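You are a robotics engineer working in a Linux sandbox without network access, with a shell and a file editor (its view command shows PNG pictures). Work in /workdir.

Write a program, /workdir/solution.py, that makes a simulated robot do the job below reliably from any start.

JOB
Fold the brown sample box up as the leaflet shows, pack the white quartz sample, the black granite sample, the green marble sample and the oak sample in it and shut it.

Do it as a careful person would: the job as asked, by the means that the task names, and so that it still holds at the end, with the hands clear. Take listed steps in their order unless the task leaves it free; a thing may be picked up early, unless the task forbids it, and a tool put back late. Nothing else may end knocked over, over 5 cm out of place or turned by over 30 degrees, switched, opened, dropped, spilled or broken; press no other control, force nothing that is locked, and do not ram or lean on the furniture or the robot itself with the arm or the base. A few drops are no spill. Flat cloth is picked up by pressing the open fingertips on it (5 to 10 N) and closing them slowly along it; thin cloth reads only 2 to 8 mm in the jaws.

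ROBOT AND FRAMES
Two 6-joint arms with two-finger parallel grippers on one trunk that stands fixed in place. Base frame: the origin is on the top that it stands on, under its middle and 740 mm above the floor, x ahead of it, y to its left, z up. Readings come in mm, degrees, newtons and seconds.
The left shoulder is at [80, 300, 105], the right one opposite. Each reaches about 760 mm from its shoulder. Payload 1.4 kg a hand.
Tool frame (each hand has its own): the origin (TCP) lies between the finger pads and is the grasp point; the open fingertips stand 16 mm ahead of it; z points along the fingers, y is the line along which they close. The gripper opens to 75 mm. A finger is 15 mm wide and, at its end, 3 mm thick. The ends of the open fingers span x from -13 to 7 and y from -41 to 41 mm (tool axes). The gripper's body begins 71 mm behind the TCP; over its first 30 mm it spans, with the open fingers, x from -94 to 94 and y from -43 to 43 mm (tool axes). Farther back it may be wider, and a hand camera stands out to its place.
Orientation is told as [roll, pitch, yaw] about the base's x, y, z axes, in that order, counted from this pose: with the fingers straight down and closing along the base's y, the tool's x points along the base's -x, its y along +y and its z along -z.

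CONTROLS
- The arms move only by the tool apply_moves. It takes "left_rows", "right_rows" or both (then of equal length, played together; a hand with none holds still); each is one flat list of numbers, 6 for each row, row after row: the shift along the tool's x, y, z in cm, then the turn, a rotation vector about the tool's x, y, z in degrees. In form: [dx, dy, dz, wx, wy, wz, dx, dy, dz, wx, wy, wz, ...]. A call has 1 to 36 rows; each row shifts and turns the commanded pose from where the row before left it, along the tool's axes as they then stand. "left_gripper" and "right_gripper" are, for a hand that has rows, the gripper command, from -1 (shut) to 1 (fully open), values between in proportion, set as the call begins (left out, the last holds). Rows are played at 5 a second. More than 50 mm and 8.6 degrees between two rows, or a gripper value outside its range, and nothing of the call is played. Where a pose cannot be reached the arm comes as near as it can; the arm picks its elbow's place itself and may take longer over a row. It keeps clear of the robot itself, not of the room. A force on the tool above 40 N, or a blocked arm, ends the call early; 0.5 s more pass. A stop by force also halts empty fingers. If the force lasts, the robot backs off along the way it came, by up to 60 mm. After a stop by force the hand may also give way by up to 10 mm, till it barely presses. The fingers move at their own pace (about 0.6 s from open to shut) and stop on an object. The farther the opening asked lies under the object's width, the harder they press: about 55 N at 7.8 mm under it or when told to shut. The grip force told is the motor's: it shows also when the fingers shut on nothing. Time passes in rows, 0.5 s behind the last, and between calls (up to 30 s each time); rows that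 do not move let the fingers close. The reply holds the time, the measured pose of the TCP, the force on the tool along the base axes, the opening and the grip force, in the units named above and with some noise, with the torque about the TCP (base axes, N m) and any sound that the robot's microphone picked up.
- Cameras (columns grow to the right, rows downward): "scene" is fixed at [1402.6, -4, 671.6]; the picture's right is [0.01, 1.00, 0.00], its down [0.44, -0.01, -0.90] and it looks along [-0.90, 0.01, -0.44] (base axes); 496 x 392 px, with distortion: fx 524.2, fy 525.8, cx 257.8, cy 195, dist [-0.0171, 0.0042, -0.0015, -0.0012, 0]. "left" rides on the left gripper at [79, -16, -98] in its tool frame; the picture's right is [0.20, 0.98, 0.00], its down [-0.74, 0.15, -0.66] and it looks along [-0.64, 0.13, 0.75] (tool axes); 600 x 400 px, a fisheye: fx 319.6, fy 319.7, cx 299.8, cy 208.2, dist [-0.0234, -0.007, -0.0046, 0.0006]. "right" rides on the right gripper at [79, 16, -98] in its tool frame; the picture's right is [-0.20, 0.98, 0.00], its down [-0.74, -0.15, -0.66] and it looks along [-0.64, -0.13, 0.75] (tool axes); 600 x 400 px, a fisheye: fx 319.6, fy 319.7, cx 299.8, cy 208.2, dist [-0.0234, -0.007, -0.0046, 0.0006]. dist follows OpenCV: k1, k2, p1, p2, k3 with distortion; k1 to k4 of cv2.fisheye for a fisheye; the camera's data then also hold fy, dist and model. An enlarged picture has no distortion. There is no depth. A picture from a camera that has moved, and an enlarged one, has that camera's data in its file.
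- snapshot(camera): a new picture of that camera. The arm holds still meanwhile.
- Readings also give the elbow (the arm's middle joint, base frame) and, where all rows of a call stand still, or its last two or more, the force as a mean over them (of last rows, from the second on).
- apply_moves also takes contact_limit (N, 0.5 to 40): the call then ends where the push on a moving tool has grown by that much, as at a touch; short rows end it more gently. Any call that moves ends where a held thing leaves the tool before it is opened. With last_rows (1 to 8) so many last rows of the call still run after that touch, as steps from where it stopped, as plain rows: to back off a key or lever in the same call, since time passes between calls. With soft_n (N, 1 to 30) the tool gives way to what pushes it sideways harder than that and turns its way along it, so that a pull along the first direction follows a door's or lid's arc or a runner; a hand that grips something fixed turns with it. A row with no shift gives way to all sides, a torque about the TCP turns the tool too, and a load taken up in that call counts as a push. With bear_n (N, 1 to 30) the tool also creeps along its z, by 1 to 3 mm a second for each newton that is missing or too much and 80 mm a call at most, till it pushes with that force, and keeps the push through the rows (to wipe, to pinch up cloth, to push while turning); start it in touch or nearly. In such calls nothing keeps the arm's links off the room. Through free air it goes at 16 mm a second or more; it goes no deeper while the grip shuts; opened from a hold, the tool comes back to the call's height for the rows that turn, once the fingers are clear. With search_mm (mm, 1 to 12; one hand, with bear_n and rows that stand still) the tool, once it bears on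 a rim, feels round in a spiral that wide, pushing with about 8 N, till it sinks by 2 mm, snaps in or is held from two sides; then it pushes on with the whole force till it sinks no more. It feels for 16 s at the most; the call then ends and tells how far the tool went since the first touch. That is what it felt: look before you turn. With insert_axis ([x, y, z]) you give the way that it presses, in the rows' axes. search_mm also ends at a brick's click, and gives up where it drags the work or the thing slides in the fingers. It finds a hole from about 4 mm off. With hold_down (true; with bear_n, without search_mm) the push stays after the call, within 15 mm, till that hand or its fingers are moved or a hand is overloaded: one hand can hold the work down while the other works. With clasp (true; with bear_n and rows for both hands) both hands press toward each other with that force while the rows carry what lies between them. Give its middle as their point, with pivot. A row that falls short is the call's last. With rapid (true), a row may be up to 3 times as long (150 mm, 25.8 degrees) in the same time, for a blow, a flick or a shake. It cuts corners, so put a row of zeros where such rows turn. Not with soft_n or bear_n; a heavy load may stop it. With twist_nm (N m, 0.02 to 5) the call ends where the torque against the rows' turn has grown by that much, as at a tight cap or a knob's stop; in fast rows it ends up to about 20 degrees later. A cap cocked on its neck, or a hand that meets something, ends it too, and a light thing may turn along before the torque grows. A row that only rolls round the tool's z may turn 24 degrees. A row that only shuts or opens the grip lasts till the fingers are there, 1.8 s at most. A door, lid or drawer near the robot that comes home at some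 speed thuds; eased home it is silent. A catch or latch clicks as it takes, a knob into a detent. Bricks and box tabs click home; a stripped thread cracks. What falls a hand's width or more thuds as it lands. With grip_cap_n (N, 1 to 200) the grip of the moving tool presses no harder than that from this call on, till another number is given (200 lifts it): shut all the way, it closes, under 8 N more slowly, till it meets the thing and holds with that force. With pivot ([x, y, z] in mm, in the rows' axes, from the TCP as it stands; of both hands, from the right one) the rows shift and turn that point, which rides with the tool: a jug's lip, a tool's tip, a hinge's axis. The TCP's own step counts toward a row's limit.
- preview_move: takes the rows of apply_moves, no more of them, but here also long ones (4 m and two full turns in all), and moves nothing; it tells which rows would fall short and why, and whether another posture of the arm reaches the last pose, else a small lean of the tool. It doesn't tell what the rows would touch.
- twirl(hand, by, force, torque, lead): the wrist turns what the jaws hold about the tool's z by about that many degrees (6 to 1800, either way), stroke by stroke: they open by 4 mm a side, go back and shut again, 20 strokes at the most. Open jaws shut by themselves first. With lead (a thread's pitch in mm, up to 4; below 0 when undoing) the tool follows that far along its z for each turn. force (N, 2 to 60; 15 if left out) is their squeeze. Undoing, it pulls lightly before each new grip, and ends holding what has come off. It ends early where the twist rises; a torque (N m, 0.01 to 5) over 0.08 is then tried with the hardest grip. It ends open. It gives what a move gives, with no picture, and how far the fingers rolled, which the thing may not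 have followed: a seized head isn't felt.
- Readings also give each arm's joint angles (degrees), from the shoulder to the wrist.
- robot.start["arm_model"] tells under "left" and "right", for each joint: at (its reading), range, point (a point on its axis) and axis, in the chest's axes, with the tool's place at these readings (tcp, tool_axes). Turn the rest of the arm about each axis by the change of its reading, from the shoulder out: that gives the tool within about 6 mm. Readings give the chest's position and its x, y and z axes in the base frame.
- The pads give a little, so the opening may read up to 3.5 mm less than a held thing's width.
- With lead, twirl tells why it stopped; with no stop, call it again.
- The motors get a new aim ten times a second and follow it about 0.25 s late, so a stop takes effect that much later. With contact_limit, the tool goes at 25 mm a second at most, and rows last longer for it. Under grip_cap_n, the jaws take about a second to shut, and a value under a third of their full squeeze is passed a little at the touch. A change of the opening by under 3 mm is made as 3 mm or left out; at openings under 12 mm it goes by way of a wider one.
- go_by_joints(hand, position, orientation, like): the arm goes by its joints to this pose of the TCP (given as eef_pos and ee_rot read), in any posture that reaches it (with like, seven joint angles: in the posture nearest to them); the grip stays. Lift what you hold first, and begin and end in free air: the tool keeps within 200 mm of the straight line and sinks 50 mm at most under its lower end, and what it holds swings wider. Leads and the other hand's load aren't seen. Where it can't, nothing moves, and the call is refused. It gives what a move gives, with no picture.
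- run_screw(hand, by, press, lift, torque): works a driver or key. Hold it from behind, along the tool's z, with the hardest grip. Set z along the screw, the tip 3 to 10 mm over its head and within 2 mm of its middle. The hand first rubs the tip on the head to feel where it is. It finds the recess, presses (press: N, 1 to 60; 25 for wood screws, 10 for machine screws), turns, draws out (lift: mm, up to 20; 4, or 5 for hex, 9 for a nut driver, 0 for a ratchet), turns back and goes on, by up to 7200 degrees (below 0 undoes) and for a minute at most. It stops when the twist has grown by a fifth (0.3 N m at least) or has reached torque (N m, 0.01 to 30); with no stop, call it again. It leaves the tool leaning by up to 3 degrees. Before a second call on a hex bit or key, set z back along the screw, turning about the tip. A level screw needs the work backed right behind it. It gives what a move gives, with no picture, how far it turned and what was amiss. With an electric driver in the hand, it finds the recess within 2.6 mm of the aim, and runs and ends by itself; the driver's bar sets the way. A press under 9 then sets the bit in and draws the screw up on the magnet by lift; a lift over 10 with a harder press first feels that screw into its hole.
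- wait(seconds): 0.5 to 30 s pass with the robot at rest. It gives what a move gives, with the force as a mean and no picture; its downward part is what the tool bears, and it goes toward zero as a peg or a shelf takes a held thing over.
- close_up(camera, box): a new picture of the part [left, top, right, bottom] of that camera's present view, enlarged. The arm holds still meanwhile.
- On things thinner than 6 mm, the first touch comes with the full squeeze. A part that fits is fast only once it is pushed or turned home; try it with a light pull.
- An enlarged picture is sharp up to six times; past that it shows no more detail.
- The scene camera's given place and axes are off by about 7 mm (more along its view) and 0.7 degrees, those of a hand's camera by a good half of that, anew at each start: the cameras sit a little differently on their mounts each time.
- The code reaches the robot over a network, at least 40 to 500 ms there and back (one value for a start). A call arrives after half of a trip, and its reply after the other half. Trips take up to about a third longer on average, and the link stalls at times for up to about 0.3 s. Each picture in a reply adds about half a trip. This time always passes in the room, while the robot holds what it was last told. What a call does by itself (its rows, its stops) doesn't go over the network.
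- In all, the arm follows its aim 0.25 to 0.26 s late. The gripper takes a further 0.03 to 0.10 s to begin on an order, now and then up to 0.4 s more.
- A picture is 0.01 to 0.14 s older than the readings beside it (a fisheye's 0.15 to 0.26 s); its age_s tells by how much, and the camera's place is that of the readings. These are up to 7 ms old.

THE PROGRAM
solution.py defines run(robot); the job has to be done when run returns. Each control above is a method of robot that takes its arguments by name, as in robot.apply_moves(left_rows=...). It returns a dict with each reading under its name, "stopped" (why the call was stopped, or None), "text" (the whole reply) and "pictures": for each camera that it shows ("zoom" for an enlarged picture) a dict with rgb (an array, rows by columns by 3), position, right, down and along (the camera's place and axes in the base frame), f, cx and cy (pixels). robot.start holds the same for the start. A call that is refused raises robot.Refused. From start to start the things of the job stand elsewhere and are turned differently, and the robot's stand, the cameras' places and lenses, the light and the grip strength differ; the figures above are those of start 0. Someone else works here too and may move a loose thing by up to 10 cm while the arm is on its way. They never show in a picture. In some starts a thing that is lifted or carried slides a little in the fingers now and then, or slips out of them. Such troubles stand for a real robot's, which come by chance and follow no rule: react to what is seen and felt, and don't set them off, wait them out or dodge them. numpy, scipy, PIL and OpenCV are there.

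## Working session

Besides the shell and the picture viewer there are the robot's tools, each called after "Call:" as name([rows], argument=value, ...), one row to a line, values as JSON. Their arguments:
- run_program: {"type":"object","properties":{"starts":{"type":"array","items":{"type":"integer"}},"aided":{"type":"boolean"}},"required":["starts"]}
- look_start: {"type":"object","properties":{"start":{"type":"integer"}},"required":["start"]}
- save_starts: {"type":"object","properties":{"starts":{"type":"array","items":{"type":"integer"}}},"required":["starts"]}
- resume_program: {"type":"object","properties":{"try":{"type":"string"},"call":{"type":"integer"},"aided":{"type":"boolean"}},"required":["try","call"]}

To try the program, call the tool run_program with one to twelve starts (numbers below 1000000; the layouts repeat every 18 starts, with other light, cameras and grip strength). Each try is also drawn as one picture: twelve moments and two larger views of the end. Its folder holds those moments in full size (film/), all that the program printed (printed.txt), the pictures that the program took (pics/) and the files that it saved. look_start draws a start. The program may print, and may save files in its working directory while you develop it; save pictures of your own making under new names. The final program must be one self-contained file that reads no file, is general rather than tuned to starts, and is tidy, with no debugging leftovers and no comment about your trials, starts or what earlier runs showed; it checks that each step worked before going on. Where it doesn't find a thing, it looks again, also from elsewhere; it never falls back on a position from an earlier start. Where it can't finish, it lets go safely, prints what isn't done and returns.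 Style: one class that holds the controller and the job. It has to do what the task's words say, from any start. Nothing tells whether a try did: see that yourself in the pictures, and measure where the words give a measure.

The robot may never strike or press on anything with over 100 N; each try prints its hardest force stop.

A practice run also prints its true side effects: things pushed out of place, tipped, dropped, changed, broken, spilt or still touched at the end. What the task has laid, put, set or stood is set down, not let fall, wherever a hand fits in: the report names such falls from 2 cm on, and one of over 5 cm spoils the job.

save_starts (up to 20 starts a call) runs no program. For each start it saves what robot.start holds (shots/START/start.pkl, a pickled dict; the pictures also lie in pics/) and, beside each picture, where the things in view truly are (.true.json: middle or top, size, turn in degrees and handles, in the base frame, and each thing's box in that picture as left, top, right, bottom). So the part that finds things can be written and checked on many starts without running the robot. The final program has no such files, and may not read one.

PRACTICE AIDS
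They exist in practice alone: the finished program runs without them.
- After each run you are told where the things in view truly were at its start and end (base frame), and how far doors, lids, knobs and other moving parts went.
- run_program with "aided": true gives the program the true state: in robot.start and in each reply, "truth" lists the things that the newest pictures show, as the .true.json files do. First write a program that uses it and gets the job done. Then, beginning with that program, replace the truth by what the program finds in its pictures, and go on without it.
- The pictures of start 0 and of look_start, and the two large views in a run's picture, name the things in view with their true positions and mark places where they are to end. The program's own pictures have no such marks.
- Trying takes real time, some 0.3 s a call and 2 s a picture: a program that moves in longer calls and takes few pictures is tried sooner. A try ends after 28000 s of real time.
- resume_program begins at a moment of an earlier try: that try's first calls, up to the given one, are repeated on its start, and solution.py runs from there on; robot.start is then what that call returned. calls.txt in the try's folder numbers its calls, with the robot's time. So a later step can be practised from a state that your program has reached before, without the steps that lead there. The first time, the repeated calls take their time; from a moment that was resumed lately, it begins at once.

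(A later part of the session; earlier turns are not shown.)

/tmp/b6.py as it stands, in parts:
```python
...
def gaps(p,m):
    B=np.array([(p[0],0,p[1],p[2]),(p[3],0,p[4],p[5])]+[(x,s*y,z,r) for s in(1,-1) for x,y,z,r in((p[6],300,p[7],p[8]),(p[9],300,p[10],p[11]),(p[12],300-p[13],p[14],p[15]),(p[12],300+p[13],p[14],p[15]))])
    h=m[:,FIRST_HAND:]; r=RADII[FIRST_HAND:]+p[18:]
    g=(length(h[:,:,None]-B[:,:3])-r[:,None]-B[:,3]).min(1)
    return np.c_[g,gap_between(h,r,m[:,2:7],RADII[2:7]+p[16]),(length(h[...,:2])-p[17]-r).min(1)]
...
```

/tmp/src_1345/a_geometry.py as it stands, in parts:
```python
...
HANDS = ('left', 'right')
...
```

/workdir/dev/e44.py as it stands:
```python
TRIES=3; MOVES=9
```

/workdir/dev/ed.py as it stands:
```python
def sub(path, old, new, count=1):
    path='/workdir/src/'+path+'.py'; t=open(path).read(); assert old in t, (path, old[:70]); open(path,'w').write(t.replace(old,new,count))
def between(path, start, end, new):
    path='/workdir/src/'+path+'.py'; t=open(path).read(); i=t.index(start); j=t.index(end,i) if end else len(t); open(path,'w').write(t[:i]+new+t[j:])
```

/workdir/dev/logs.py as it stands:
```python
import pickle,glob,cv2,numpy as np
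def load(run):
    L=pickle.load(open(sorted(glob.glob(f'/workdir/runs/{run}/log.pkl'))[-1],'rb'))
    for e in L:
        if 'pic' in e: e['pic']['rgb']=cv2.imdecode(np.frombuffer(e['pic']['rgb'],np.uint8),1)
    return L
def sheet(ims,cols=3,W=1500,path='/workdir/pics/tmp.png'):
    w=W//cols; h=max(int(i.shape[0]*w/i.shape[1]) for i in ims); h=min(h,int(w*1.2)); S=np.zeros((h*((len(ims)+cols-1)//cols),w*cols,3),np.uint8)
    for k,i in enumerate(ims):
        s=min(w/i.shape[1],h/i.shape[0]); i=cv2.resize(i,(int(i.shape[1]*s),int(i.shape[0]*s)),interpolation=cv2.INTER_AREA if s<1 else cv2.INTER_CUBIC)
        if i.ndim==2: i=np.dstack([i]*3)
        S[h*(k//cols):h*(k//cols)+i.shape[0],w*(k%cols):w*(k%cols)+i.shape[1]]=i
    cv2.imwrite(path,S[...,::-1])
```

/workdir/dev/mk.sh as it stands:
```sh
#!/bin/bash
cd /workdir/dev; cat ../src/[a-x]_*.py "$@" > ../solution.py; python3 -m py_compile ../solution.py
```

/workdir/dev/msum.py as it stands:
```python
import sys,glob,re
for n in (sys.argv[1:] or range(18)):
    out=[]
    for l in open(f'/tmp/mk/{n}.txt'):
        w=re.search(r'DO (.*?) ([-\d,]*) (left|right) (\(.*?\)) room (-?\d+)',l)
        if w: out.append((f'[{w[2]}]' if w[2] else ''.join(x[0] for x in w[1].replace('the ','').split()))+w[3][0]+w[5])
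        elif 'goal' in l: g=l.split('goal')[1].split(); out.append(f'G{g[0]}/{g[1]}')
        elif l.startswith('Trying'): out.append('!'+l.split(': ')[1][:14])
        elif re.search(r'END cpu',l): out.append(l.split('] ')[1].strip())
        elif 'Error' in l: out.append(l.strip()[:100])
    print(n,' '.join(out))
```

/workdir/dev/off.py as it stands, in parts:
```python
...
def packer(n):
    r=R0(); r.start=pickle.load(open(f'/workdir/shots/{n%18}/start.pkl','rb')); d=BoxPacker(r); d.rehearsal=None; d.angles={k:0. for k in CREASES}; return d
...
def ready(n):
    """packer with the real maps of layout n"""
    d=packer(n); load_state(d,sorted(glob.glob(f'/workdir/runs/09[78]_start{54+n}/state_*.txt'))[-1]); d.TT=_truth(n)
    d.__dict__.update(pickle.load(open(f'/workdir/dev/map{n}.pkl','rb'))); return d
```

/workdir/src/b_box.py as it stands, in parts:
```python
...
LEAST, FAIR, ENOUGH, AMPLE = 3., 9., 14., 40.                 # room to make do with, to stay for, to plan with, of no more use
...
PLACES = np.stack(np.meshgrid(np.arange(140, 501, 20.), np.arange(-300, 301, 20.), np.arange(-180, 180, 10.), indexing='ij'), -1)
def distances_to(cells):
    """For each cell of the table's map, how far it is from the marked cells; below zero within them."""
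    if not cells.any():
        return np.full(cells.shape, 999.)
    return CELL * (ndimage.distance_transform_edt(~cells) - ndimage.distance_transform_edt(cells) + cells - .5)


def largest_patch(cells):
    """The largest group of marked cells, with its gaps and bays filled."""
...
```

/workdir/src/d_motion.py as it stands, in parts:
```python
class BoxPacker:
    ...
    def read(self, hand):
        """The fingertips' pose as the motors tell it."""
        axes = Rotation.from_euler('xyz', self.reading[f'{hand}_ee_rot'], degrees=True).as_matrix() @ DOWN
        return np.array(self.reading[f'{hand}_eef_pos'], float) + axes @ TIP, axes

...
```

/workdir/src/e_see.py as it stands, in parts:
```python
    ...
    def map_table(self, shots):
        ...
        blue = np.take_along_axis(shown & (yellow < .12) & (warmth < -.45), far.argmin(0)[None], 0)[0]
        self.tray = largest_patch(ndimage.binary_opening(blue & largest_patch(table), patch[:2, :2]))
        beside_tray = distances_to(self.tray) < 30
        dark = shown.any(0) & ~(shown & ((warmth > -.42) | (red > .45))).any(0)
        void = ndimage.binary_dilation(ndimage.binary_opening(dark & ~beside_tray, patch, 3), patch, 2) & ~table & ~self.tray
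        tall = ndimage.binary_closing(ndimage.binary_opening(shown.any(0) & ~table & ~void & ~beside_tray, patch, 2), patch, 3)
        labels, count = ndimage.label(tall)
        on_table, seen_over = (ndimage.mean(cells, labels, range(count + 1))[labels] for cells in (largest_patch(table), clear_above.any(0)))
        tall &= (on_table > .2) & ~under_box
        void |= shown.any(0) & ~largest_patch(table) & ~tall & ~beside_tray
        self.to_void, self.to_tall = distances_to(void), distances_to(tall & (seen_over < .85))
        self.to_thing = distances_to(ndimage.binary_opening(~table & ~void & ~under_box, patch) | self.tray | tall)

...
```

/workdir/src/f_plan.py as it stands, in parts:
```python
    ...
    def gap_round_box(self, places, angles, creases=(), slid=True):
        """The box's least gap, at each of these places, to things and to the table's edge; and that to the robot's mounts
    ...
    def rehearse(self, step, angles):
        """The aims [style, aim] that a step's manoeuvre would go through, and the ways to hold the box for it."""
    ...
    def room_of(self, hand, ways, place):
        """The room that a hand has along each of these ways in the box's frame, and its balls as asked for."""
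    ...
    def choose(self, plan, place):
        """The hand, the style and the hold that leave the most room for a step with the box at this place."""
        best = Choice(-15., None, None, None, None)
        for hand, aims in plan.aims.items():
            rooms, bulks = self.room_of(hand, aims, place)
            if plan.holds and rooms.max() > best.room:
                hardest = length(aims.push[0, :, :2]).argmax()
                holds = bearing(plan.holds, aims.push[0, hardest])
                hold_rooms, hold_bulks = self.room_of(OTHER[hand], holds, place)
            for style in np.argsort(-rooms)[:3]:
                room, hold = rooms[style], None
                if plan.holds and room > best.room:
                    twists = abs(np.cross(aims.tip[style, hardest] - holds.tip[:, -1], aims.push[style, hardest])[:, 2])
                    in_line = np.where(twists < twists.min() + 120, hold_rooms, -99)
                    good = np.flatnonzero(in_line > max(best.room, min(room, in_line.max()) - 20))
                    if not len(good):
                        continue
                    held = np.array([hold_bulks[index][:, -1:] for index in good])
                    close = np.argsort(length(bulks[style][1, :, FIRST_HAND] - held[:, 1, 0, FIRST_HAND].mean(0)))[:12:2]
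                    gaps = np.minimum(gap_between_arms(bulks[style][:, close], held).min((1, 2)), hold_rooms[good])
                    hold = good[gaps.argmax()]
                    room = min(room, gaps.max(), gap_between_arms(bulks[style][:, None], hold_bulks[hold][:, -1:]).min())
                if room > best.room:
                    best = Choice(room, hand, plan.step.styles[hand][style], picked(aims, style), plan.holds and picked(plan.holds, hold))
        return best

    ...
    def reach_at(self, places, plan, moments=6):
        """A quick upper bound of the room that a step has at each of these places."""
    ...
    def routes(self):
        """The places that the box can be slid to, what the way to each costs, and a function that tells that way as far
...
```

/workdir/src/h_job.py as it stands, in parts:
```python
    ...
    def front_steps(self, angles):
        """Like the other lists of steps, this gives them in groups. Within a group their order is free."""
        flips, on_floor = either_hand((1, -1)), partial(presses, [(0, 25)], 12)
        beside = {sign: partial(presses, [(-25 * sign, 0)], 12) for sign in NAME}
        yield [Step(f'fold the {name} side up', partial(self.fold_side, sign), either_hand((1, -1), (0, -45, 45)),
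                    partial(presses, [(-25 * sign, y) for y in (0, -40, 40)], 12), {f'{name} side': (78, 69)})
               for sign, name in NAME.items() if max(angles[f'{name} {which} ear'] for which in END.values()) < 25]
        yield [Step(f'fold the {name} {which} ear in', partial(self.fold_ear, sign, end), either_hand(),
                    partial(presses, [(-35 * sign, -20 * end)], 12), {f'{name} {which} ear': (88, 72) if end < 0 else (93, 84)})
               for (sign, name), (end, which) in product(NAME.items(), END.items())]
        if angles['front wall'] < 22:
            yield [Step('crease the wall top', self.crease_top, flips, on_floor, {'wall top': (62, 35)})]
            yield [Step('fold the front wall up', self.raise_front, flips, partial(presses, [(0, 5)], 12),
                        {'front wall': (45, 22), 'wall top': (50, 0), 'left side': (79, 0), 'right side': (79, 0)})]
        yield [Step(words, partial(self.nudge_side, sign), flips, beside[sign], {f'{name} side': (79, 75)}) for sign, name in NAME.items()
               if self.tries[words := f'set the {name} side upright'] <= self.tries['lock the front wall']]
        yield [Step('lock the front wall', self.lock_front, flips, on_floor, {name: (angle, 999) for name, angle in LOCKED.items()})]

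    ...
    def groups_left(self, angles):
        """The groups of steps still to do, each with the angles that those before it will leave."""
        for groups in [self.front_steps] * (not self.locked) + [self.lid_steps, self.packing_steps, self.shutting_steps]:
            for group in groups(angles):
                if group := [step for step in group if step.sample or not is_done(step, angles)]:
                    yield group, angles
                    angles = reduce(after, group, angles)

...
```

View /workdir/pics/tmp.png

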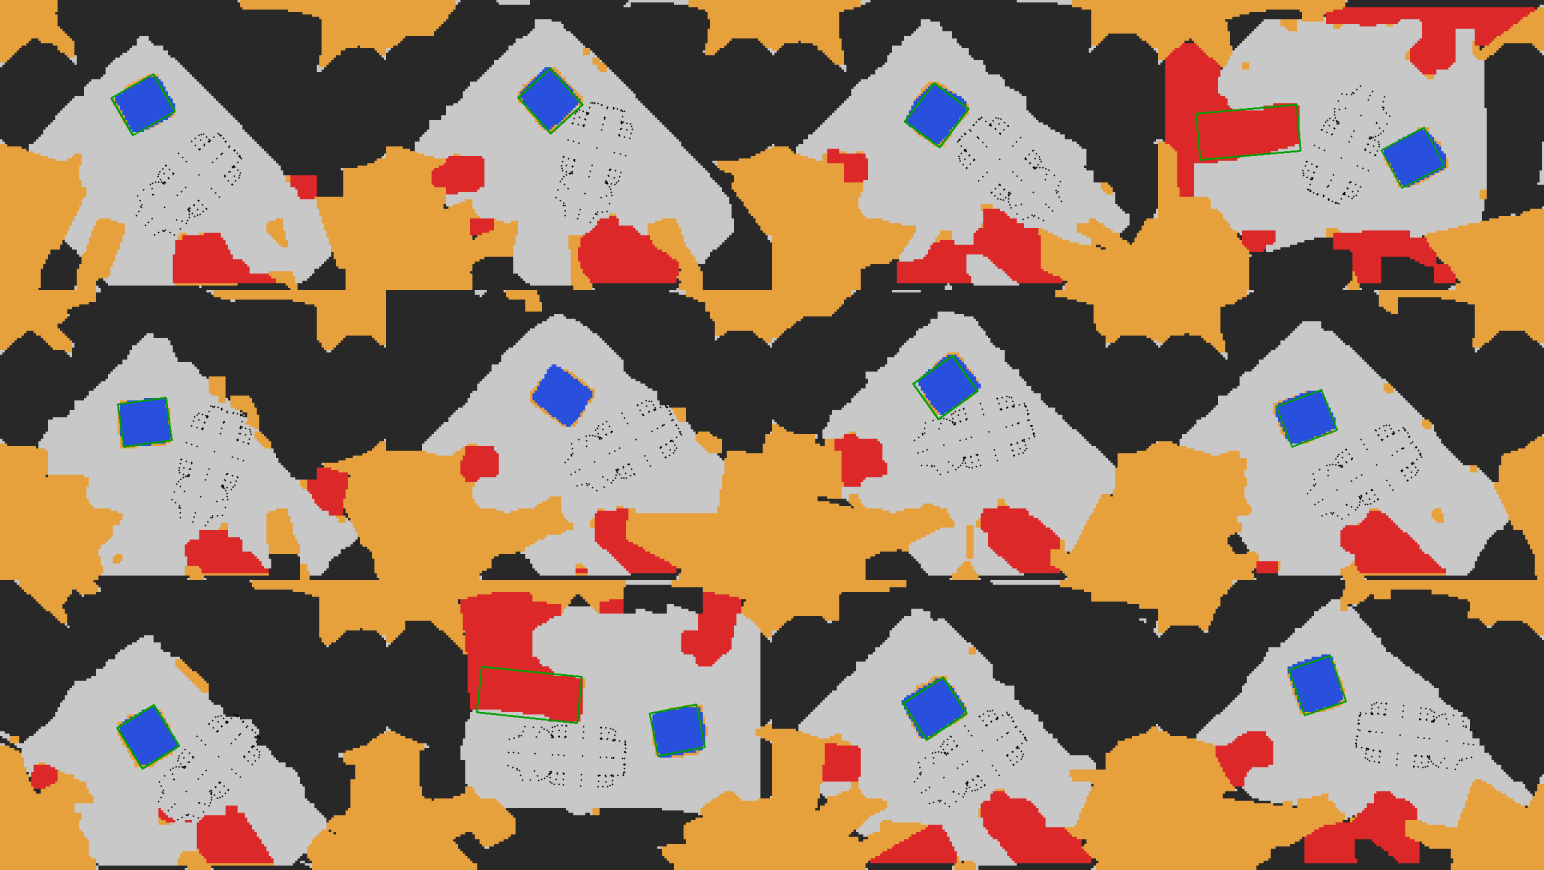

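```bash
cd /workdir && cat > /tmp/ed3.py <<'E'
import sys; sys.path.insert(0,'/workdir/dev')
from ed import *
sub('e_see','''        tall &= (on_table > .2) & ~under_box
        void |= shown.any(0) & ~largest_patch(table) & ~tall & ~beside_tray
''','''        tall = ndimage.binary_opening(tall & (on_table > .2) & ~under_box, patch, 2)
        void |= shown.any(0) & (distances_to(largest_patch(table)) > -35) & ~table & ~tall & ~beside_tray & ~under_box
''')
E
python3 /tmp/ed3.py; python3 dev/msum.py 11 12 13 15 2>&1 | cut -c1-900; echo "TRIES=4; MOVES=9; OVERRIDE=False" > dev/e44.py; dev/mk.sh z.py e44.py
```

```text
11 frsul23 G280,-40,70/18 [280,-40,70]l11 flsur31 frfeil19 flbeir17 flfeir14 G320,-60,100/12 [320,-60,100]r40 frbeil18 G200,20,-160/17 [200,20,-160]r30 cwtl17 ffwul21 lfwl18 fbwur16 G240,-200,-10/26 G240,-200,-10/26 [240,-200,-10]r13 brwl40 blwl19 bfl18 slwl36 srwr22 pwqsl40 pbgsl40 pgmsl35 posr40 flul11 slr12 END cpu 118
12 frsul19 G220,-60,70/14 [220,-60,70]r32 flsur30 frfeil29 flfeir17 G180,-60,-120/13 G180,-60,-120/13 [180,-60,-120]r35 flbeil19 frbeir15 G260,-60,130/15 [260,-60,130]r38 cwtl24 ffwul16 lfwl18 G460,100,130/18 [460,100,130]l40 fbwul40 G400,60,140/24 G400,60,140/24 [400,60,140]l40 blwr40 brwr37 bfr26 slwr33 srwr29 pwqsl25 pbgsl29 pgmsl38 posl29 flur20 sll27 END cpu 122
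13 frsul14 G240,-140,100/13 [240,-140,100]l12 flsur26 flfeir27 GFalse/-99 G200,-100,20/12 G320,-160,100/12 [320,-160,100]r31 frbeil23 GFalse/-99 G200,-100,20/12 [200,-100,20]l16 frfeir28 GFalse/-99 !there is no ro GFalse/-99 !there is no ro GFalse/-99 !there is no ro END cpu 81
15 
```

```bash
cd /workdir && cat > /tmp/a7.py <<'E'
exec(open('/workdir/dev/off.py').read())
d=ready(13); d.known_rooms={}; d.in_step=set(HANDS)
d.angles={**d.angles,'left side':78,'right side':78,'left front ear':88,'right front ear':88,'right back ear':93}; d.place=np.array([200,-100,20.])
places,costs,leg=d.routes(); print(len(places),sorted(set(places[:,2].astype(int).tolist())))
step=next(d.groups_left(d.angles))[0][0]; print(step.words)
plan=d.rehearse(step,d.angles); b=d.reach_at(places,plan); g=d.gap_round_box(places,plan.angles,step.result); ok=(b>0)&(g>0)
P=places[ok]; w=np.array([max(d.room_of(h,a,p)[0].max() for h,a in plan.aims.items()) for p in P]); print(len(P),(w>3).sum(),(w>9).sum()); P=P[w>3]; print(P[:60].astype(int).tolist())
for pts in ([(35,-20)],[(0,-40)],[(40,30)],[(40,100)],[(40,180)],[(0,230)],[(0,-110)],[(-35,-40)],[(30,-150)]):
    pl=d.rehearse(step._replace(holds=partial(presses,pts,12)),d.angles); r=np.array([d.choose(pl,p).room for p in P]); print(pts,(r>3).sum(),(r>9).sum(),r.max(initial=-99))
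E
OMP_NUM_THREADS=1 python3 /tmp/a7.py
```

```text
2190 [-180, -170, -160, -150, -140, -130, -120, -110, -100, -90, -80, -70, -60, -50, -40, -30, -20, -10, 0, 10, 20, 30, 40, 50, 60, 70, 80, 90, 100, 110, 120, 130, 140, 150, 160, 170]
fold the left back ear in
536 29 16
[[140, 100, 140], [140, 120, 140], [160, 100, 160], [160, 120, 150], [160, 140, 130], [160, 140, 150], [160, 140, 160], [180, 120, 150], [180, 140, 150], [180, 160, 140], [180, 160, 150], [180, 180, 140], [180, 180, 150], [180, 200, 150], [300, -140, 40], [300, -120, 40], [300, -100, 50], [300, -80, 60], [320, -160, 40], [320, -140, 40], [320, -120, 40], [320, -120, 50], [320, -100, 60], [340, -140, 50], [340, -120, 50], [360, -160, 50], [360, -140, 50], [360, -140, 60], [360, -120, 60]]
[(35, -20)] 0 0 -7.367076403158634
[(0, -40)] 0 0 -15.0
[(40, 30)] 0 0 -9.962064742224385
[(40, 100)] 1 0 6.0
[(40, 180)] 16 10 25.801098892805186
[(0, 230)] 20 12 25.801098892805186
[(0, -110)] 0 0 -15.0
[(-35, -40)] 0 0 -15.0
[(30, -150)] 0 0 -15.0
```

```bash
cd /workdir && cat > /tmp/a8.py <<'E'
exec(open('/workdir/dev/off.py').read())
d=packer(0); d.angles={**d.angles,'left side':78,'right side':78}
allp=PLACES[::2,::2,::1].reshape(-1,3)
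for step in next(d.groups_left(d.angles))[0][:2]:
    plan=d.rehearse(step,d.angles); P=allp[(d.reach_at(allp,plan)>9)&(d.gap_round_box(allp,plan.angles,step.result)>0)]
    P=P[np.random.default_rng(0).permutation(len(P))[:260]]
    w=np.array([max(d.room_of(h,a,p)[0].max() for h,a in plan.aims.items()) for p in P]); P=P[w>9]; print(step.words,len(P))
    end=-1 if 'front' in step.words else 1; base=None
    for pts in ([(35,-20*end)],[(35,-50*end)],[(0,200)],[(40,180)],[(0,-150)],[(45,-150)],[(45,40*end)],[(-40,-50*end)]):
        pl=d.rehearse(step._replace(holds=partial(presses,pts,12)),d.angles); r=np.array([d.choose(pl,p).room for p in P])>9
        base=r if base is None else base; print(pts,r.sum(),(r|base).sum())
E
OMP_NUM_THREADS=1 python3 /tmp/a8.py;  python3 dev/msum.py 15 17 0 3 2>&1 | cut -c1-900
```

```text
fold the left front ear in 199
[(35, 20)] 95 95
[(35, 50)] 104 107
[(0, 200)] 97 114
[(40, 180)] 103 114
[(0, -150)] 64 135
[(45, -150)] 76 137
[(45, -40)] 57 96
[(-40, 50)] 70 107
fold the left back ear in 190
[(35, -20)] 88 88
[(35, -50)] 92 95
[(0, 200)] 81 144
[(40, 180)] 88 137
[(0, -150)] 89 105
[(45, -150)] 91 104
[(45, 40)] 57 90
[(-40, -50)] 80 98
15 frsul18 G260,-80,60/14 [260,-80,60]l11 flsur33 flfeir29 G180,-140,-160/10 G180,-140,20/12 G320,-160,120/10 [180,-140,20]l11 frfeir21 G180,-80,-160/10 G300,-100,-130/10 [180,-80,-160]r12 flbeir21 G300,-100,-130/14 [300,-100,-130]r24 frbeir23 cwtl34 G220,-100,-170/14 [220,-100,-170]l30 ffwul18 lfwl18 G220,-180,-80/11 [220,-180,-80]l35 fbwul14 G240,-200,0/18 G240,-200,0/18 [240,-200,0]l22 brwl37 blwl14 bfl18 slwl30 G240,-200,20/24 [240,-200,20]r40 srwl13 pwqsl40 pbgsl40 pgmsr31 posr38 flul25 slr14 END cpu 178
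17 
0 
3 flsur32 G340,-240,30/14 [300,-240,110]r40 [340,-240,60]r40 [340,-240,30]r33 frsur16 flfeir34 G260,-220,160/12 [300,-240,140]r33 [260,-220,160]r40 flbeir23 G240,0,150/12 [240,-80,170]l40 [240,0,150]r40 frfeil15 G340,140,130/16 [300,100,150]l38 [340,140,130]r40 frbeil7 cwtl14 ffwul16 lfwl13 fbwul10 blwr17 G280,-140,20/28 [240,-40,-130]l16 [240,-100,-90]l40 [240,-140,-30]l25 [240,-140,0]r10 [280,-140,20]r33 brwl30 bfl22 srwl35 G220,-140,-10/25 [240,-140,0]r33 [220,-140,-10]r14 slwl29 pwqsl40 pbgsl40 pgmsl40 posl40 flul17 slr15 END cpu 202
```

```bash
cd /workdir && cat > /tmp/ed3.py <<'E'
import sys; sys.path.insert(0,'/workdir/dev')
from ed import *
sub('h_job',"""                    partial(presses, [(-35 * sign, -20 * end)], 12), {f'{name} {which} ear': (88, 72) if end < 0 else (93, 84)})""",
"""                    partial(presses, [(-35 * sign, -20 * end)] + [(0, 200)] * (end > 0), 12),
                    {f'{name} {which} ear': (88, 72) if end < 0 else (93, 84)})""")
sub('f_plan',"twists < twists.min() + 120","twists < twists.min() + 225")
sub('f_plan',"""                    hold = good[gaps.argmax()]
                    room = min(room, gaps.max(), gap""","""                    pick = np.argmax(gaps.clip(max=ENOUGH + 6) + gaps / 10 - twists[good] / 25)
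                    hold = good[pick]
                    room = min(room, gaps[pick], gap""")
E
python3 /tmp/ed3.py; pkill -f mockall; pkill xargs; pkill -f mock.py; dev/mk.sh z.py e44.py
```

```text
(no output)
```

Call:
run_program(starts=[1,5,6,8], aided=true)

```text
start 1: the program ran to its end; ended at 1225 s after 516 calls; force stops 0; side effects: none; picture: runs/104_start1/film.png
truly, at the start (base frame, mm): brown sample box middle [280.0, -74.0, 2.0], turned 75.0 degrees; white quartz sample middle [493.0, 182.0, 14.0], turned -52.0 degrees; brown sample box inside top [279.0, -74.0, 3.0], turned 75.0 degrees; black granite sample middle [474.0, 59.0, 14.0], turned -52.0 degrees; green marble sample middle [546.0, 123.0, 14.0], turned -44.0 degrees; oak sample middle [421.0, 118.0, 14.0], turned -51.0 degrees; brown sample box left front ear middle [353.0, -198.0, 2.0], turned to -0.0 degrees (shut 90.0, open 0.0); brown sample box inner wall middle [430.0, -114.0, 2.0], turned to 0.0 degrees (shut 90.0, open 0.0); brown sample box left side middle [254.0, -172.0, 2.0], turned to -0.0 degrees (shut 90.0, open 0.0); brown sample box wall top middle [404.0, -107.0, 2.0], turned to -0.0 degrees (shut 90.0, open 0.0); blue sample tray middle [484.0, 120.0, 6.0], turned -48.0 degrees; brown sample box front wall middle [378.0, -100.0, 2.0], turned to -0.0 degrees (shut 90.0, open 0.0); red t-shirt middle [184.0, 496.0, 34.0], its own corners (two of the hem, then the upper outer ends) [[221.0, 501.0, 1.0], [173.0, 468.0, 1.0], [140.0, 406.0, 1.0], [189.0, 562.0, 1.0]], the middle of its top edge [157.0, 474.0, 60.0], 17% lying open; brown sample box left back ear middle [158.0, -146.0, 2.0], turned to 0.0 degrees (shut 90.0, open 0.0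); brown sample box right side middle [306.0, 23.0, 2.0], turned to -0.0 degrees (shut 90.0, open 0.0); brown sample box right front ear middle [405.0, -4.0, 2.0], turned to -0.0 degrees (shut 90.0, open 0.0)
truly, at the end (base frame, mm): brown sample box middle [257.0, -160.0, 2.0], turned 0.0 degrees; green marble sample middle [226.0, -191.0, 13.0], turned -90.0 degrees; red t-shirt middle [184.0, 496.0, 34.0], its own corners (two of the hem, then the upper outer ends) [[221.0, 501.0, 1.0], [173.0, 468.0, 1.0], [140.0, 406.0, 1.0], [189.0, 562.0, 1.0]], the middle of its top edge [157.0, 474.0, 60.0], 17% lying open; brown sample box wall top middle [257.0, -234.0, 50.0], turned to 81.6 degrees (shut 90.0, open 0.0); brown sample box front wall middle [257.0, -237.0, 26.0], turned to 89.5 degrees (shut 90.0, open 0.0); brown sample box lid flap middle [257.0, -226.0, 34.0], turned to 88.3 degrees (shut 90.0, open 0.0); brown sample box inner wall middle [257.0, -230.0, 27.0], turned to 97.5 degrees (shut 90.0, open 0.0); brown sample box left front ear middle [209.0, -234.0, 26.0], turned to 89.6 degrees (shut 90.0, open 0.0); brown sample box lid middle [257.0, -153.0, 51.0], turned to 91.1 degrees (shut 90.0, open 0.0); brown sample box left lid wing middle [187.0, -157.0, 33.0], turned to 97.0 degrees (shut 90.0, open 0.0); brown sample box right lid wing middle [326.0, -157.0, 33.0], turned to 97.6 degrees (shut 90.0, open 0.0); brown sample box left side middle [180.0, -160.0, 26.0], turned to 89.0 degrees (shut 90.0, open 0.0); brown sample box right side middle [334.0, -160.0, 26.0], turned to 89.0 degrees (shut 90.0, open 0.0); brown sample box left back ear middle [207.0, -87.0, 26.0], turned to 89.5 degrees (shut 90.0, open 0.0); brown sample box back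 wall middle [257.0, -83.0, 26.0], turned to 87.3 degrees (shut 90.0, open 0.0); blue sample tray middle [484.0, 120.0, 6.0], turned -48.0 degrees
truly, parts that move: brown sample box left front ear turns from 90 (shut) to 0 (open) degrees: -0 at the start, -0 to 168.4 on the way, 89.6 at the end; brown sample box inner wall turns from 90 (shut) to 0 (open) degrees: 0 at the start, -7.3 to 110.5 on the way, 97.5 at the end; brown sample box left side turns from 90 (shut) to 0 (open) degrees: -0 at the start, -0 to 132.4 on the way, 89 at the end; brown sample box wall top turns from 90 (shut) to 0 (open) degrees: -0 at the start, -0 to 117.7 on the way, 81.6 at the end; brown sample box front wall turns from 90 (shut) to 0 (open) degrees: -0 at the start, -0 to 91.2 on the way, 89.5 at the end; brown sample box left back ear turns from 90 (shut) to 0 (open) degrees: 0 at the start, 0 to 172.1 on the way, 89.5 at the end; brown sample box right side turns from 90 (shut) to 0 (open) degrees: -0 at the start, -0 to 136 on the way, 89 at the end; brown sample box right front ear turns from 90 (shut) to 0 (open) degrees: -0 at the start, -3 to 169.3 on the way, 89.6 at the end
END [] after shut the lid

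start 5: the program ran to its end; ended at 1549 s after 584 calls; force stops 0; side effects: none; picture: runs/104_start5/film.png
truly, at the start (base frame, mm): brown sample box middle [244.0, 43.0, 2.0], turned -115.0 degrees; white quartz sample middle [189.0, -234.0, 14.0], turned 24.0 degrees; black granite sample middle [305.0, -282.0, 14.0], turned 24.0 degrees; green marble sample middle [260.0, -197.0, 14.0], turned 32.0 degrees; oak sample middle [234.0, -319.0, 14.0], turned 25.0 degrees; box leaflet middle [354.0, 428.0, 133.0], turned -85.0 degrees; blue sample tray middle [247.0, -258.0, 6.0], turned 28.0 degrees; brown sample box right lid wing middle [386.0, -124.0, 2.0], turned to 0.0 degrees (shut 90.0, open 0.0); brown sample box right back ear middle [292.0, -91.0, 2.0], turned to 0.0 degrees (shut 90.0, open 0.0); brown sample box lid flap middle [504.0, -79.0, 2.0], turned to 0.0 degrees (shut 90.0, open 0.0); brown sample box lid middle [422.0, -41.0, 2.0], turned to 0.0 degrees (shut 90.0, open 0.0); red t-shirt middle [670.0, -331.0, 34.0], its own corners (two of the hem, then the upper outer ends) [[648.0, -361.0, 1.0], [659.0, -303.0, 1.0], [638.0, -237.0, 1.0], [714.0, -381.0, 1.0]], the middle of its top edge [674.0, -296.0, 60.0], 17% lying open; brown sample box left front ear middle [194.0, 177.0, 2.0], turned to -0.0 degrees (shut 90.0, open 0.0); brown sample box back wall middle [335.0, 0.0, 2.0], turned to -0.0 degrees (shut 90.0, open 0.0); brown sample box right side middle [201.0, -48.0, 2.0], turned to -0.0 degrees (shut 90.0, open 0.0); brown sample box left side middle [287.0, 134.0, 2.0], turned to -0.0 degrees (shut 90.0, open 0.0)
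truly, at the end (base frame, mm): brown sample box middle [396.0, -112.0, 2.0], turned 39.0 degrees; brown sample box inside top [395.0, -111.0, 3.0], turned 39.0 degrees; green marble sample middle [390.0, -152.0, 13.0], turned 128.0 degrees; box leaflet middle [351.0, 428.0, 133.0], turned -85.0 degrees; blue sample tray middle [263.0, -285.0, 6.0], turned 16.0 degrees; brown sample box left front ear middle [405.0, -199.0, 26.0], turned to 89.6 degrees (shut 90.0, open 0.0); brown sample box left side middle [336.0, -160.0, 26.0], turned to 89.7 degrees (shut 90.0, open 0.0); brown sample box left lid wing middle [339.0, -152.0, 28.0], turned to 97.8 degrees (shut 90.0, open 0.0); brown sample box wall top middle [442.0, -169.0, 50.0], turned to 88.3 degrees (shut 90.0, open 0.0); brown sample box front wall middle [444.0, -172.0, 26.0], turned to 89.4 degrees (shut 90.0, open 0.0); brown sample box inner wall middle [440.0, -166.0, 26.0], turned to 90.8 degrees (shut 90.0, open 0.0); brown sample box lid flap middle [437.0, -163.0, 23.0], turned to 85.1 degrees (shut 90.0, open 0.0); brown sample box lid middle [392.0, -107.0, 46.0], turned to 94.7 degrees (shut 90.0, open 0.0); brown sample box left back ear middle [312.0, -86.0, 26.0], turned to 90.0 degrees (shut 90.0, open 0.0); brown sample box back wall middle [348.0, -51.0, 26.0], turned to 87.9 degrees (shut 90.0, open 0.0); brown sample box right lid wing middle [447.0, -65.0, 28.0], turned to 98.0 degrees (shut 90.0, open 0.0)
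truly, parts that move: brown sample box right lid wing turns from 90 (shut) to 0 (open) degrees: 0 at the start, 0 to 172 on the way, 98 at the end; brown sample box right back ear turns from 90 (shut) to 0 (open) degrees: 0 at the start, -1.3 to 172 on the way, 89.5 at the end; brown sample box lid flap turns from 90 (shut) to 0 (open) degrees: 0 at the start, -15.3 to 110.5 on the way, 85.1 at the end; brown sample box lid turns from 90 (shut) to 0 (open) degrees: 0 at the start, -2.3 to 94.7 on the way, 94.7 at the end; brown sample box left front ear turns from 90 (shut) to 0 (open) degrees: -0 at the start, -1.9 to 169.9 on the way, 89.6 at the end; brown sample box back wall turns from 90 (shut) to 0 (open) degrees: -0 at the start, -0.6 to 90.6 on the way, 87.9 at the end; brown sample box right side turns from 90 (shut) to 0 (open) degrees: -0 at the start, -0 to 134.9 on the way, 89.9 at the end; brown sample box left side turns from 90 (shut) to 0 (open) degrees: -0 at the start, -0 to 135.3 on the way, 89.7 at the end
END [('lock the front wall', 3), ('bend the right wing', 3)] after shut the lid

start 6: the program ran to its end; ended at 1102 s after 413 calls; force stops 2, the hardest at 40 N; side effects: none; picture: runs/104_start6/film.png
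truly, at the start (base frame, mm): brown sample box middle [239.0, -90.0, 2.0], turned 73.0 degrees; white quartz sample middle [400.0, 159.0, 14.0], turned -176.0 degrees; brown sample box inside top [237.0, -89.0, 3.0], turned 73.0 degrees; black granite sample middle [308.0, 244.0, 14.0], turned -176.0 degrees; green marble sample middle [321.0, 148.0, 14.0], turned -168.0 degrees; oak sample middle [388.0, 254.0, 14.0], turned -175.0 degrees; blue sample tray middle [354.0, 201.0, 6.0], turned -172.0 degrees; brown sample box left front ear middle [307.0, -216.0, 2.0], turned to -0.0 degrees (shut 90.0, open 0.0); brown sample box inner wall middle [387.0, -135.0, 2.0], turned to -0.0 degrees (shut 90.0, open 0.0); brown sample box wall top middle [361.0, -127.0, 2.0], turned to -0.0 degrees (shut 90.0, open 0.0); brown sample box front wall middle [335.0, -119.0, 2.0], turned to -0.0 degrees (shut 90.0, open 0.0); brown sample box left side middle [209.0, -186.0, 2.0], turned to -0.0 degrees (shut 90.0, open 0.0); brown sample box right front ear middle [366.0, -24.0, 2.0], turned to -0.0 degrees (shut 90.0, open 0.0); brown sample box right side middle [268.0, 6.0, 2.0], turned to -0.0 degrees (shut 90.0, open 0.0); brown sample box left back ear middle [114.0, -157.0, 2.0], turned to 0.0 degrees (shut 90.0, open 0.0); brown sample box right back ear middle [172.0, 35.0, 2.0], turned to 0.0 degrees (shut 90.0, open 0.0)
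truly, at the end (base frame, mm): brown sample box middle [299.0, -69.0, 2.0], turned 87.0 degrees; white quartz sample middle [400.0, 159.0, 14.0], turned -176.0 degrees; brown sample box inside top [297.0, -69.0, 3.0], turned 87.0 degrees; black granite sample middle [308.0, 244.0, 14.0], turned -176.0 degrees; green marble sample middle [321.0, 148.0, 14.0], turned -168.0 degrees; oak sample middle [388.0, 254.0, 14.0], turned -175.0 degrees; brown sample box wall top middle [372.0, -73.0, 49.0], turned to 91.8 degrees (shut 90.0, open 0.0); brown sample box inner wall middle [369.0, -73.0, 26.0], turned to 87.3 degrees (shut 90.0, open 0.0); brown sample box front wall middle [376.0, -73.0, 26.0], turned to 89.4 degrees (shut 90.0, open 0.0); brown sample box right side middle [302.0, 7.0, 26.0], turned to 89.8 degrees (shut 90.0, open 0.0); brown sample box right back ear middle [229.0, -17.0, 26.0], turned to 92.0 degrees (shut 90.0, open 0.0); brown sample box left side middle [296.0, -146.0, 26.0], turned to 90.1 degrees (shut 90.0, open 0.0); brown sample box left back ear middle [225.0, -116.0, 25.0], turned to 92.6 degrees (shut 90.0, open 0.0); brown sample box back wall middle [198.0, -65.0, 2.0], turned to 0.0 degrees (shut 90.0, open 0.0); blue sample tray middle [354.0, 201.0, 6.0], turned -172.0 degrees; brown sample box lid middle [103.0, -60.0, 2.0], turned to -0.0 degrees (shut 90.0, open 0.0)
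truly, parts that move: brown sample box left front ear turns from 90 (shut) to 0 (open) degrees: -0 at the start, -0.7 to 169.2 on the way, 89.6 at the end; brown sample box inner wall turns from 90 (shut) to 0 (open) degrees: -0 at the start, -7.2 to 99.8 on the way, 87.3 at the end; brown sample box wall top turns from 90 (shut) to 0 (open) degrees: -0 at the start, -0 to 132.8 on the way, 91.8 at the end; brown sample box front wall turns from 90 (shut) to 0 (open) degrees: -0 at the start, -0 to 91 on the way, 89.4 at the end; brown sample box left side turns from 90 (shut) to 0 (open) degrees: -0 at the start, -0 to 134.6 on the way, 90.1 at the end; brown sample box right front ear turns from 90 (shut) to 0 (open) degrees: -0 at the start, -0.8 to 170.5 on the way, 89.6 at the end; brown sample box right side turns from 90 (shut) to 0 (open) degrees: -0 at the start, -0 to 134.6 on the way, 89.8 at the end; brown sample box left back ear turns from 90 (shut) to 0 (open) degrees: 0 at the start, -0.7 to 172 on the way, 92.6 at the end
END [('fold the right front ear in', 2), ('fold the left front ear in', 2), ('lock the front wall', 4)] after fold the right front ear in

start 8: the program ran to its end; ended at 1128 s after 496 calls; force stops 0; side effects: none; picture: runs/104_start8/film.png
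truly, at the start (base frame, mm): brown sample box middle [280.0, -238.0, 2.0], turned 28.0 degrees; white quartz sample middle [465.0, 1.0, 14.0], turned 139.0 degrees; brown sample box inside top [279.0, -236.0, 3.0], turned 28.0 degrees; black granite sample middle [460.0, 126.0, 14.0], turned 139.0 degrees; green marble sample middle [402.0, 50.0, 14.0], turned 147.0 degrees; oak sample middle [524.0, 77.0, 14.0], turned 140.0 degrees; brown sample box right front ear middle [416.0, -282.0, 2.0], turned to -0.0 degrees (shut 90.0, open 0.0); brown sample box front wall middle [326.0, -327.0, 2.0], turned to -0.0 degrees (shut 90.0, open 0.0); brown sample box wall top middle [339.0, -351.0, 2.0], turned to -0.0 degrees (shut 90.0, open 0.0); brown sample box inner wall middle [352.0, -375.0, 2.0], turned to 0.0 degrees (shut 90.0, open 0.0); brown sample box right side middle [369.0, -191.0, 2.0], turned to -0.0 degrees (shut 90.0, open 0.0); brown sample box left front ear middle [238.0, -375.0, 2.0], turned to -0.0 degrees (shut 90.0, open 0.0); brown sample box left side middle [191.0, -284.0, 2.0], turned to -0.0 degrees (shut 90.0, open 0.0); brown sample box right back ear middle [323.0, -103.0, 2.0], turned to 0.0 degrees (shut 90.0, open 0.0); brown sample box back wall middle [233.0, -148.0, 2.0], turned to -0.0 degrees (shut 90.0, open 0.0); red t-shirt middle [184.0, 425.0, 34.0], its own corners (two of the hem, then the upper outer ends) [[221.0, 431.0, 1.0], [173.0, 397.0, 1.0], [140.0, 336.0, 1.0], [189.0, 491.0, 1.0]], the middle of its top edge [157.0, 403.0, 60.0], 17% lying open
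truly, at the end (base frame, mm): brown sample box middle [301.0, -162.0, 2.0], turned 30.0 degrees; brown sample box inside top [300.0, -161.0, 3.0], turned 30.0 degrees; green marble sample middle [290.0, -201.0, 13.0], turned 29.0 degrees; red t-shirt middle [184.0, 425.0, 34.0], its own corners (two of the hem, then the upper outer ends) [[221.0, 431.0, 1.0], [173.0, 397.0, 1.0], [140.0, 336.0, 1.0], [189.0, 491.0, 1.0]], the middle of its top edge [157.0, 403.0, 60.0], 17% lying open; brown sample box left front ear middle [296.0, -249.0, 26.0], turned to 89.6 degrees (shut 90.0, open 0.0); brown sample box wall top middle [337.0, -226.0, 50.0], turned to 82.6 degrees (shut 90.0, open 0.0); brown sample box front wall middle [339.0, -229.0, 26.0], turned to 89.4 degrees (shut 90.0, open 0.0); brown sample box lid flap middle [333.0, -219.0, 29.0], turned to 86.7 degrees (shut 90.0, open 0.0); brown sample box inner wall middle [336.0, -223.0, 27.0], turned to 96.5 degrees (shut 90.0, open 0.0); brown sample box left side middle [234.0, -200.0, 26.0], turned to 89.2 degrees (shut 90.0, open 0.0); brown sample box left lid wing middle [238.0, -193.0, 31.0], turned to 96.6 degrees (shut 90.0, open 0.0); brown sample box lid middle [298.0, -156.0, 49.0], turned to 92.9 degrees (shut 90.0, open 0.0); brown sample box right front ear middle [378.0, -203.0, 25.0], turned to 89.6 degrees (shut 90.0, open 0.0); brown sample box left back ear middle [221.0, -123.0, 26.0], turned to 89.4 degrees (shut 90.0, open 0.0); brown sample box right lid wing middle [360.0, -124.0, 31.0], turned to 94.3 degrees (shut 90.0, open 0.0); brown sample box right side middle [367.0, -124.0, 26.0], turned to 90.4 degrees (shut 90.0, open 0.0)
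truly, parts that move: brown sample box right front ear turns from 90 (shut) to 0 (open) degrees: -0 at the start, -1.8 to 170.6 on the way, 89.6 at the end; brown sample box front wall turns from 90 (shut) to 0 (open) degrees: -0 at the start, -0 to 91.2 on the way, 89.4 at the end; brown sample box wall top turns from 90 (shut) to 0 (open) degrees: -0 at the start, -0 to 117 on the way, 82.6 at the end; brown sample box inner wall turns from 90 (shut) to 0 (open) degrees: 0 at the start, -8.5 to 108.8 on the way, 96.5 at the end; brown sample box right side turns from 90 (shut) to 0 (open) degrees: -0 at the start, -0 to 135.2 on the way, 90.4 at the end; brown sample box left front ear turns from 90 (shut) to 0 (open) degrees: -0 at the start, -0.1 to 170.7 on the way, 89.6 at the end; brown sample box left side turns from 90 (shut) to 0 (open) degrees: -0 at the start, -0 to 134.1 on the way, 89.2 at the end; brown sample box right back ear turns from 90 (shut) to 0 (open) degrees: 0 at the start, -1.8 to 172.1 on the way, 89.4 at the end
END [('fold the left side up', 2)] after shut the lid
```

```bash
cd /workdir; sed -i "s/elif re.match(r'OVERRIDE|STOPPED|heard|END|\\\\\[',b): out.append('<'+b\[:60\]/elif re.match(r'OVERRIDE|STOPPED|heard|END|\\\\[',b): out.append('<'+b.replace('STOPPED stopped in row','stop').replace('the held thing left the tool; the commanded pose is now the measured one','left')[:45]/" dev/sum.py; python3 dev/sum.py 104 | cut -c1-1500
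```

```text
104_start1 | 29:L side up r34 LS78 | 51:R side up l34 RS79 err9,1,-0 | 73:L front ear in r35 LFE91 err9,2,-0 | 88:mv 260,-240,-10r35 | 100:L back ear in r21 LBE91 | 115:R back ear in r16 RBE92 | 130:mv 240,-140,10r40 | 142:R front ear in r26 RFE93 | 157:crease wall top r26 WT74/68 | 179:front wall up r11 FW48 WT43 LS78 RS79 | 202:lock front wall r28 <stop 3 (right hand): left> <heard: click, click> | 244:mv 380,-180,30r40 | 256:back wall up r14 BW38 | 270:bend R wing l40 BW39 RLW73 | 288:bend L wing l13 BW39 LLW73 | 306:bend flap l10 BW16 flap65 | 324:set L wing r23 BW14 LLW103/98 | 340:set R wing l11 BW10 RLW98 | 357:pack white quartz l40 | 376:pack black granite l40 | 393:mv 340,-140,30r40 | 405:mv 340,-140,30l40 | 417:mv 340,-140,30l40 | 429:mv 340,-140,30l40 | 441:pack green marble l35 | 456:mv 260,-160,0l40 | 468:pack oak l40 | 485:lid up l36 BW44 lid23 | 500:shut lid r17 BW89 lid89 <END cpu 218 1225s> 

104_start5 | 29:R side up r22 RS79 | 51:L side up l22 LS79 | 73:mv 300,0,-70r40 | 85:L front ear in l26 LFE94 | 100:R back ear in r24 RBE91 | 115:mv 300,0,-100l40 | 127:R front ear in r9 RFE94 | 143:mv 400,-100,30r11 | 155:L back ear in r17 LBE93 | 170:crease wall top r17 WT71 | 192:front wall up r13 FW47 WT34/39 LS80 RS80 | 215:lock front wall r18 
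   !! Trying to lock the front wall: the inner wall does not come down.
   FW54/50 WT32/52 IW22/5 LS80 LFE92 RS79 RFE92 | 251:lock front wall r18 
   !! Trying to lock the front wall: the inner wall does not come down.
   FW54 WT43/52 IW14/8 LS79 LFE93 RS79 RFE88/92 | 286:lock front wall r19 <stop 3 (right hand): left> <heard: click, click> | 326:mv 480,-40,60r28 | 338:back wall up r40 BW38 | 352:bend L wing l21 BW38 LLW84/73 | 370:mv 320,-60,50r40 
   !! Trying to bend the right wing: the right hand does not reach.
   LLW83/73 | 378:mv 320,-60,50r40 
   !! Trying to bend the right wing: the right hand does not reach.
   | 386:mv 320,-60,50r40 | 399:bend R wing l17 BW37 RLW70/74 | 417:bend flap l17 BW13 flap63 | 435:set R wing l23 BW8 RLW97 | 451:set L wing r20 BW7 LLW98 | 469:pack white quartz l39 | 486:pack black granite r40 | 505:pack green marble r40 | 522:pack oak r40 | 541:mv 400,-120,40l40 | 553:lid up l19 BW43 lid25 | 568:shut lid r24 BW88 lid94 <END cpu 305 1548s> 

104_start6 | 29:R side up l32 RS78 | 51:L side up r30 LS78 | 73:R front ear in l22 RFE94 | 88:mv 280,-20,70l40 | 100:L front ear in r23 LFE92 | 115:L back ear in r15 LBE93 | 130:mv 300,-100,100r40 | 142:R back ear in l17 RBE93 | 158:crease wall top r17 WT85/78 | 180:front wall up r19 FW48 WT40 LS80 RS79 | 203:lock front wall r18 <stop 3 (right hand): left> <heard: click, click> <stop 1 (right hand): the force on the tool pa> 
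   !! Trying to lock the front wall: stopped in row 1 (right hand): the force on the tool passed its limit at 40 N (the readings are from after the stop); t
   FW89 WT83/88 IW95/91 LS89 LFE78/90 RS89 RFE78/90 | 258:lock front wall r27 
   !! Trying to lock the front wall: the inner wall does not come down.
   FW90 WT85/89 IW91 LS90 LFE21/90 RS89 RFE102/90 | 288:mv 220,-20,130l40 LFE21/90 RFE102/90 | 300:L front ear in r22 LFE101/90 RFE102/90 | 315:lock front wall r25 
   !! Trying to lock the front wall: the inner wall does not come down.
   FW92 WT96/91 IW94/88 LS91 LFE99/90 RS89 RFE98/90 | 343:lock front wall r25 <stop 2 (right hand): the force on the tool pa> 
   !! Trying to lock the front wall: stopped in row 2 (right hand): the force on the tool passed its limit at 40 N (the readings are from after the stop); t
   FW90 WT84/92 IW105/87 LS91 LFE98/90 RS89 RFE8/90 | 386:mv 300,-80,80r40 IW106/87 RFE9/90 | 398:R front ear in l15 IW106/87 RFE95/90 <END cpu 355 1101s> 

104_start8 | 29:R side up r16 <['left hand out of reach, approached as far a> 
   !! Trying to look: a move fell short.
   <['left hand out of reach, approached as far a> <['left hand out of reach, approached as far a> 
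   !! Trying to look: a move fell short.
   RS82 | 64:mv 340,-140,40r21 | 76:L side up r18 LS33 | 98:L side up r18 LS78 | 116:L front ear in r35 LFE93 | 131:L back ear in r29 LBE93 | 146:mv 220,-220,10r21 | 158:R back ear in r18 RBE93 | 173:R front ear in r15 RFE93 | 188:crease wall top r21 WT69 | 210:front wall up r20 FW49 WT39 LS79 RS81 | 233:mv 220,100,-170r33 | 246:lock front wall l24 <heard: click, click> | 289:back wall up r16 BW37 | 303:bend L wing r35 BW37 LLW77/72 | 321:mv 300,-160,30r33 | 334:bend R wing l28 BW37 RLW73 | 352:bend flap l18 BW17 flap61 | 370:set R wing l25 BW9 RLW96 | 386:set L wing l16 BW10 LLW98 | 402:pack white quartz l40 | 417:pack black granite l40 | 432:pack green marble l40 | 447:pack oak l40 | 464:lid up l11 BW43 lid24 | 479:shut lid r20 BW91/87 lid89/93 <END cpu 186 1128s> 
```

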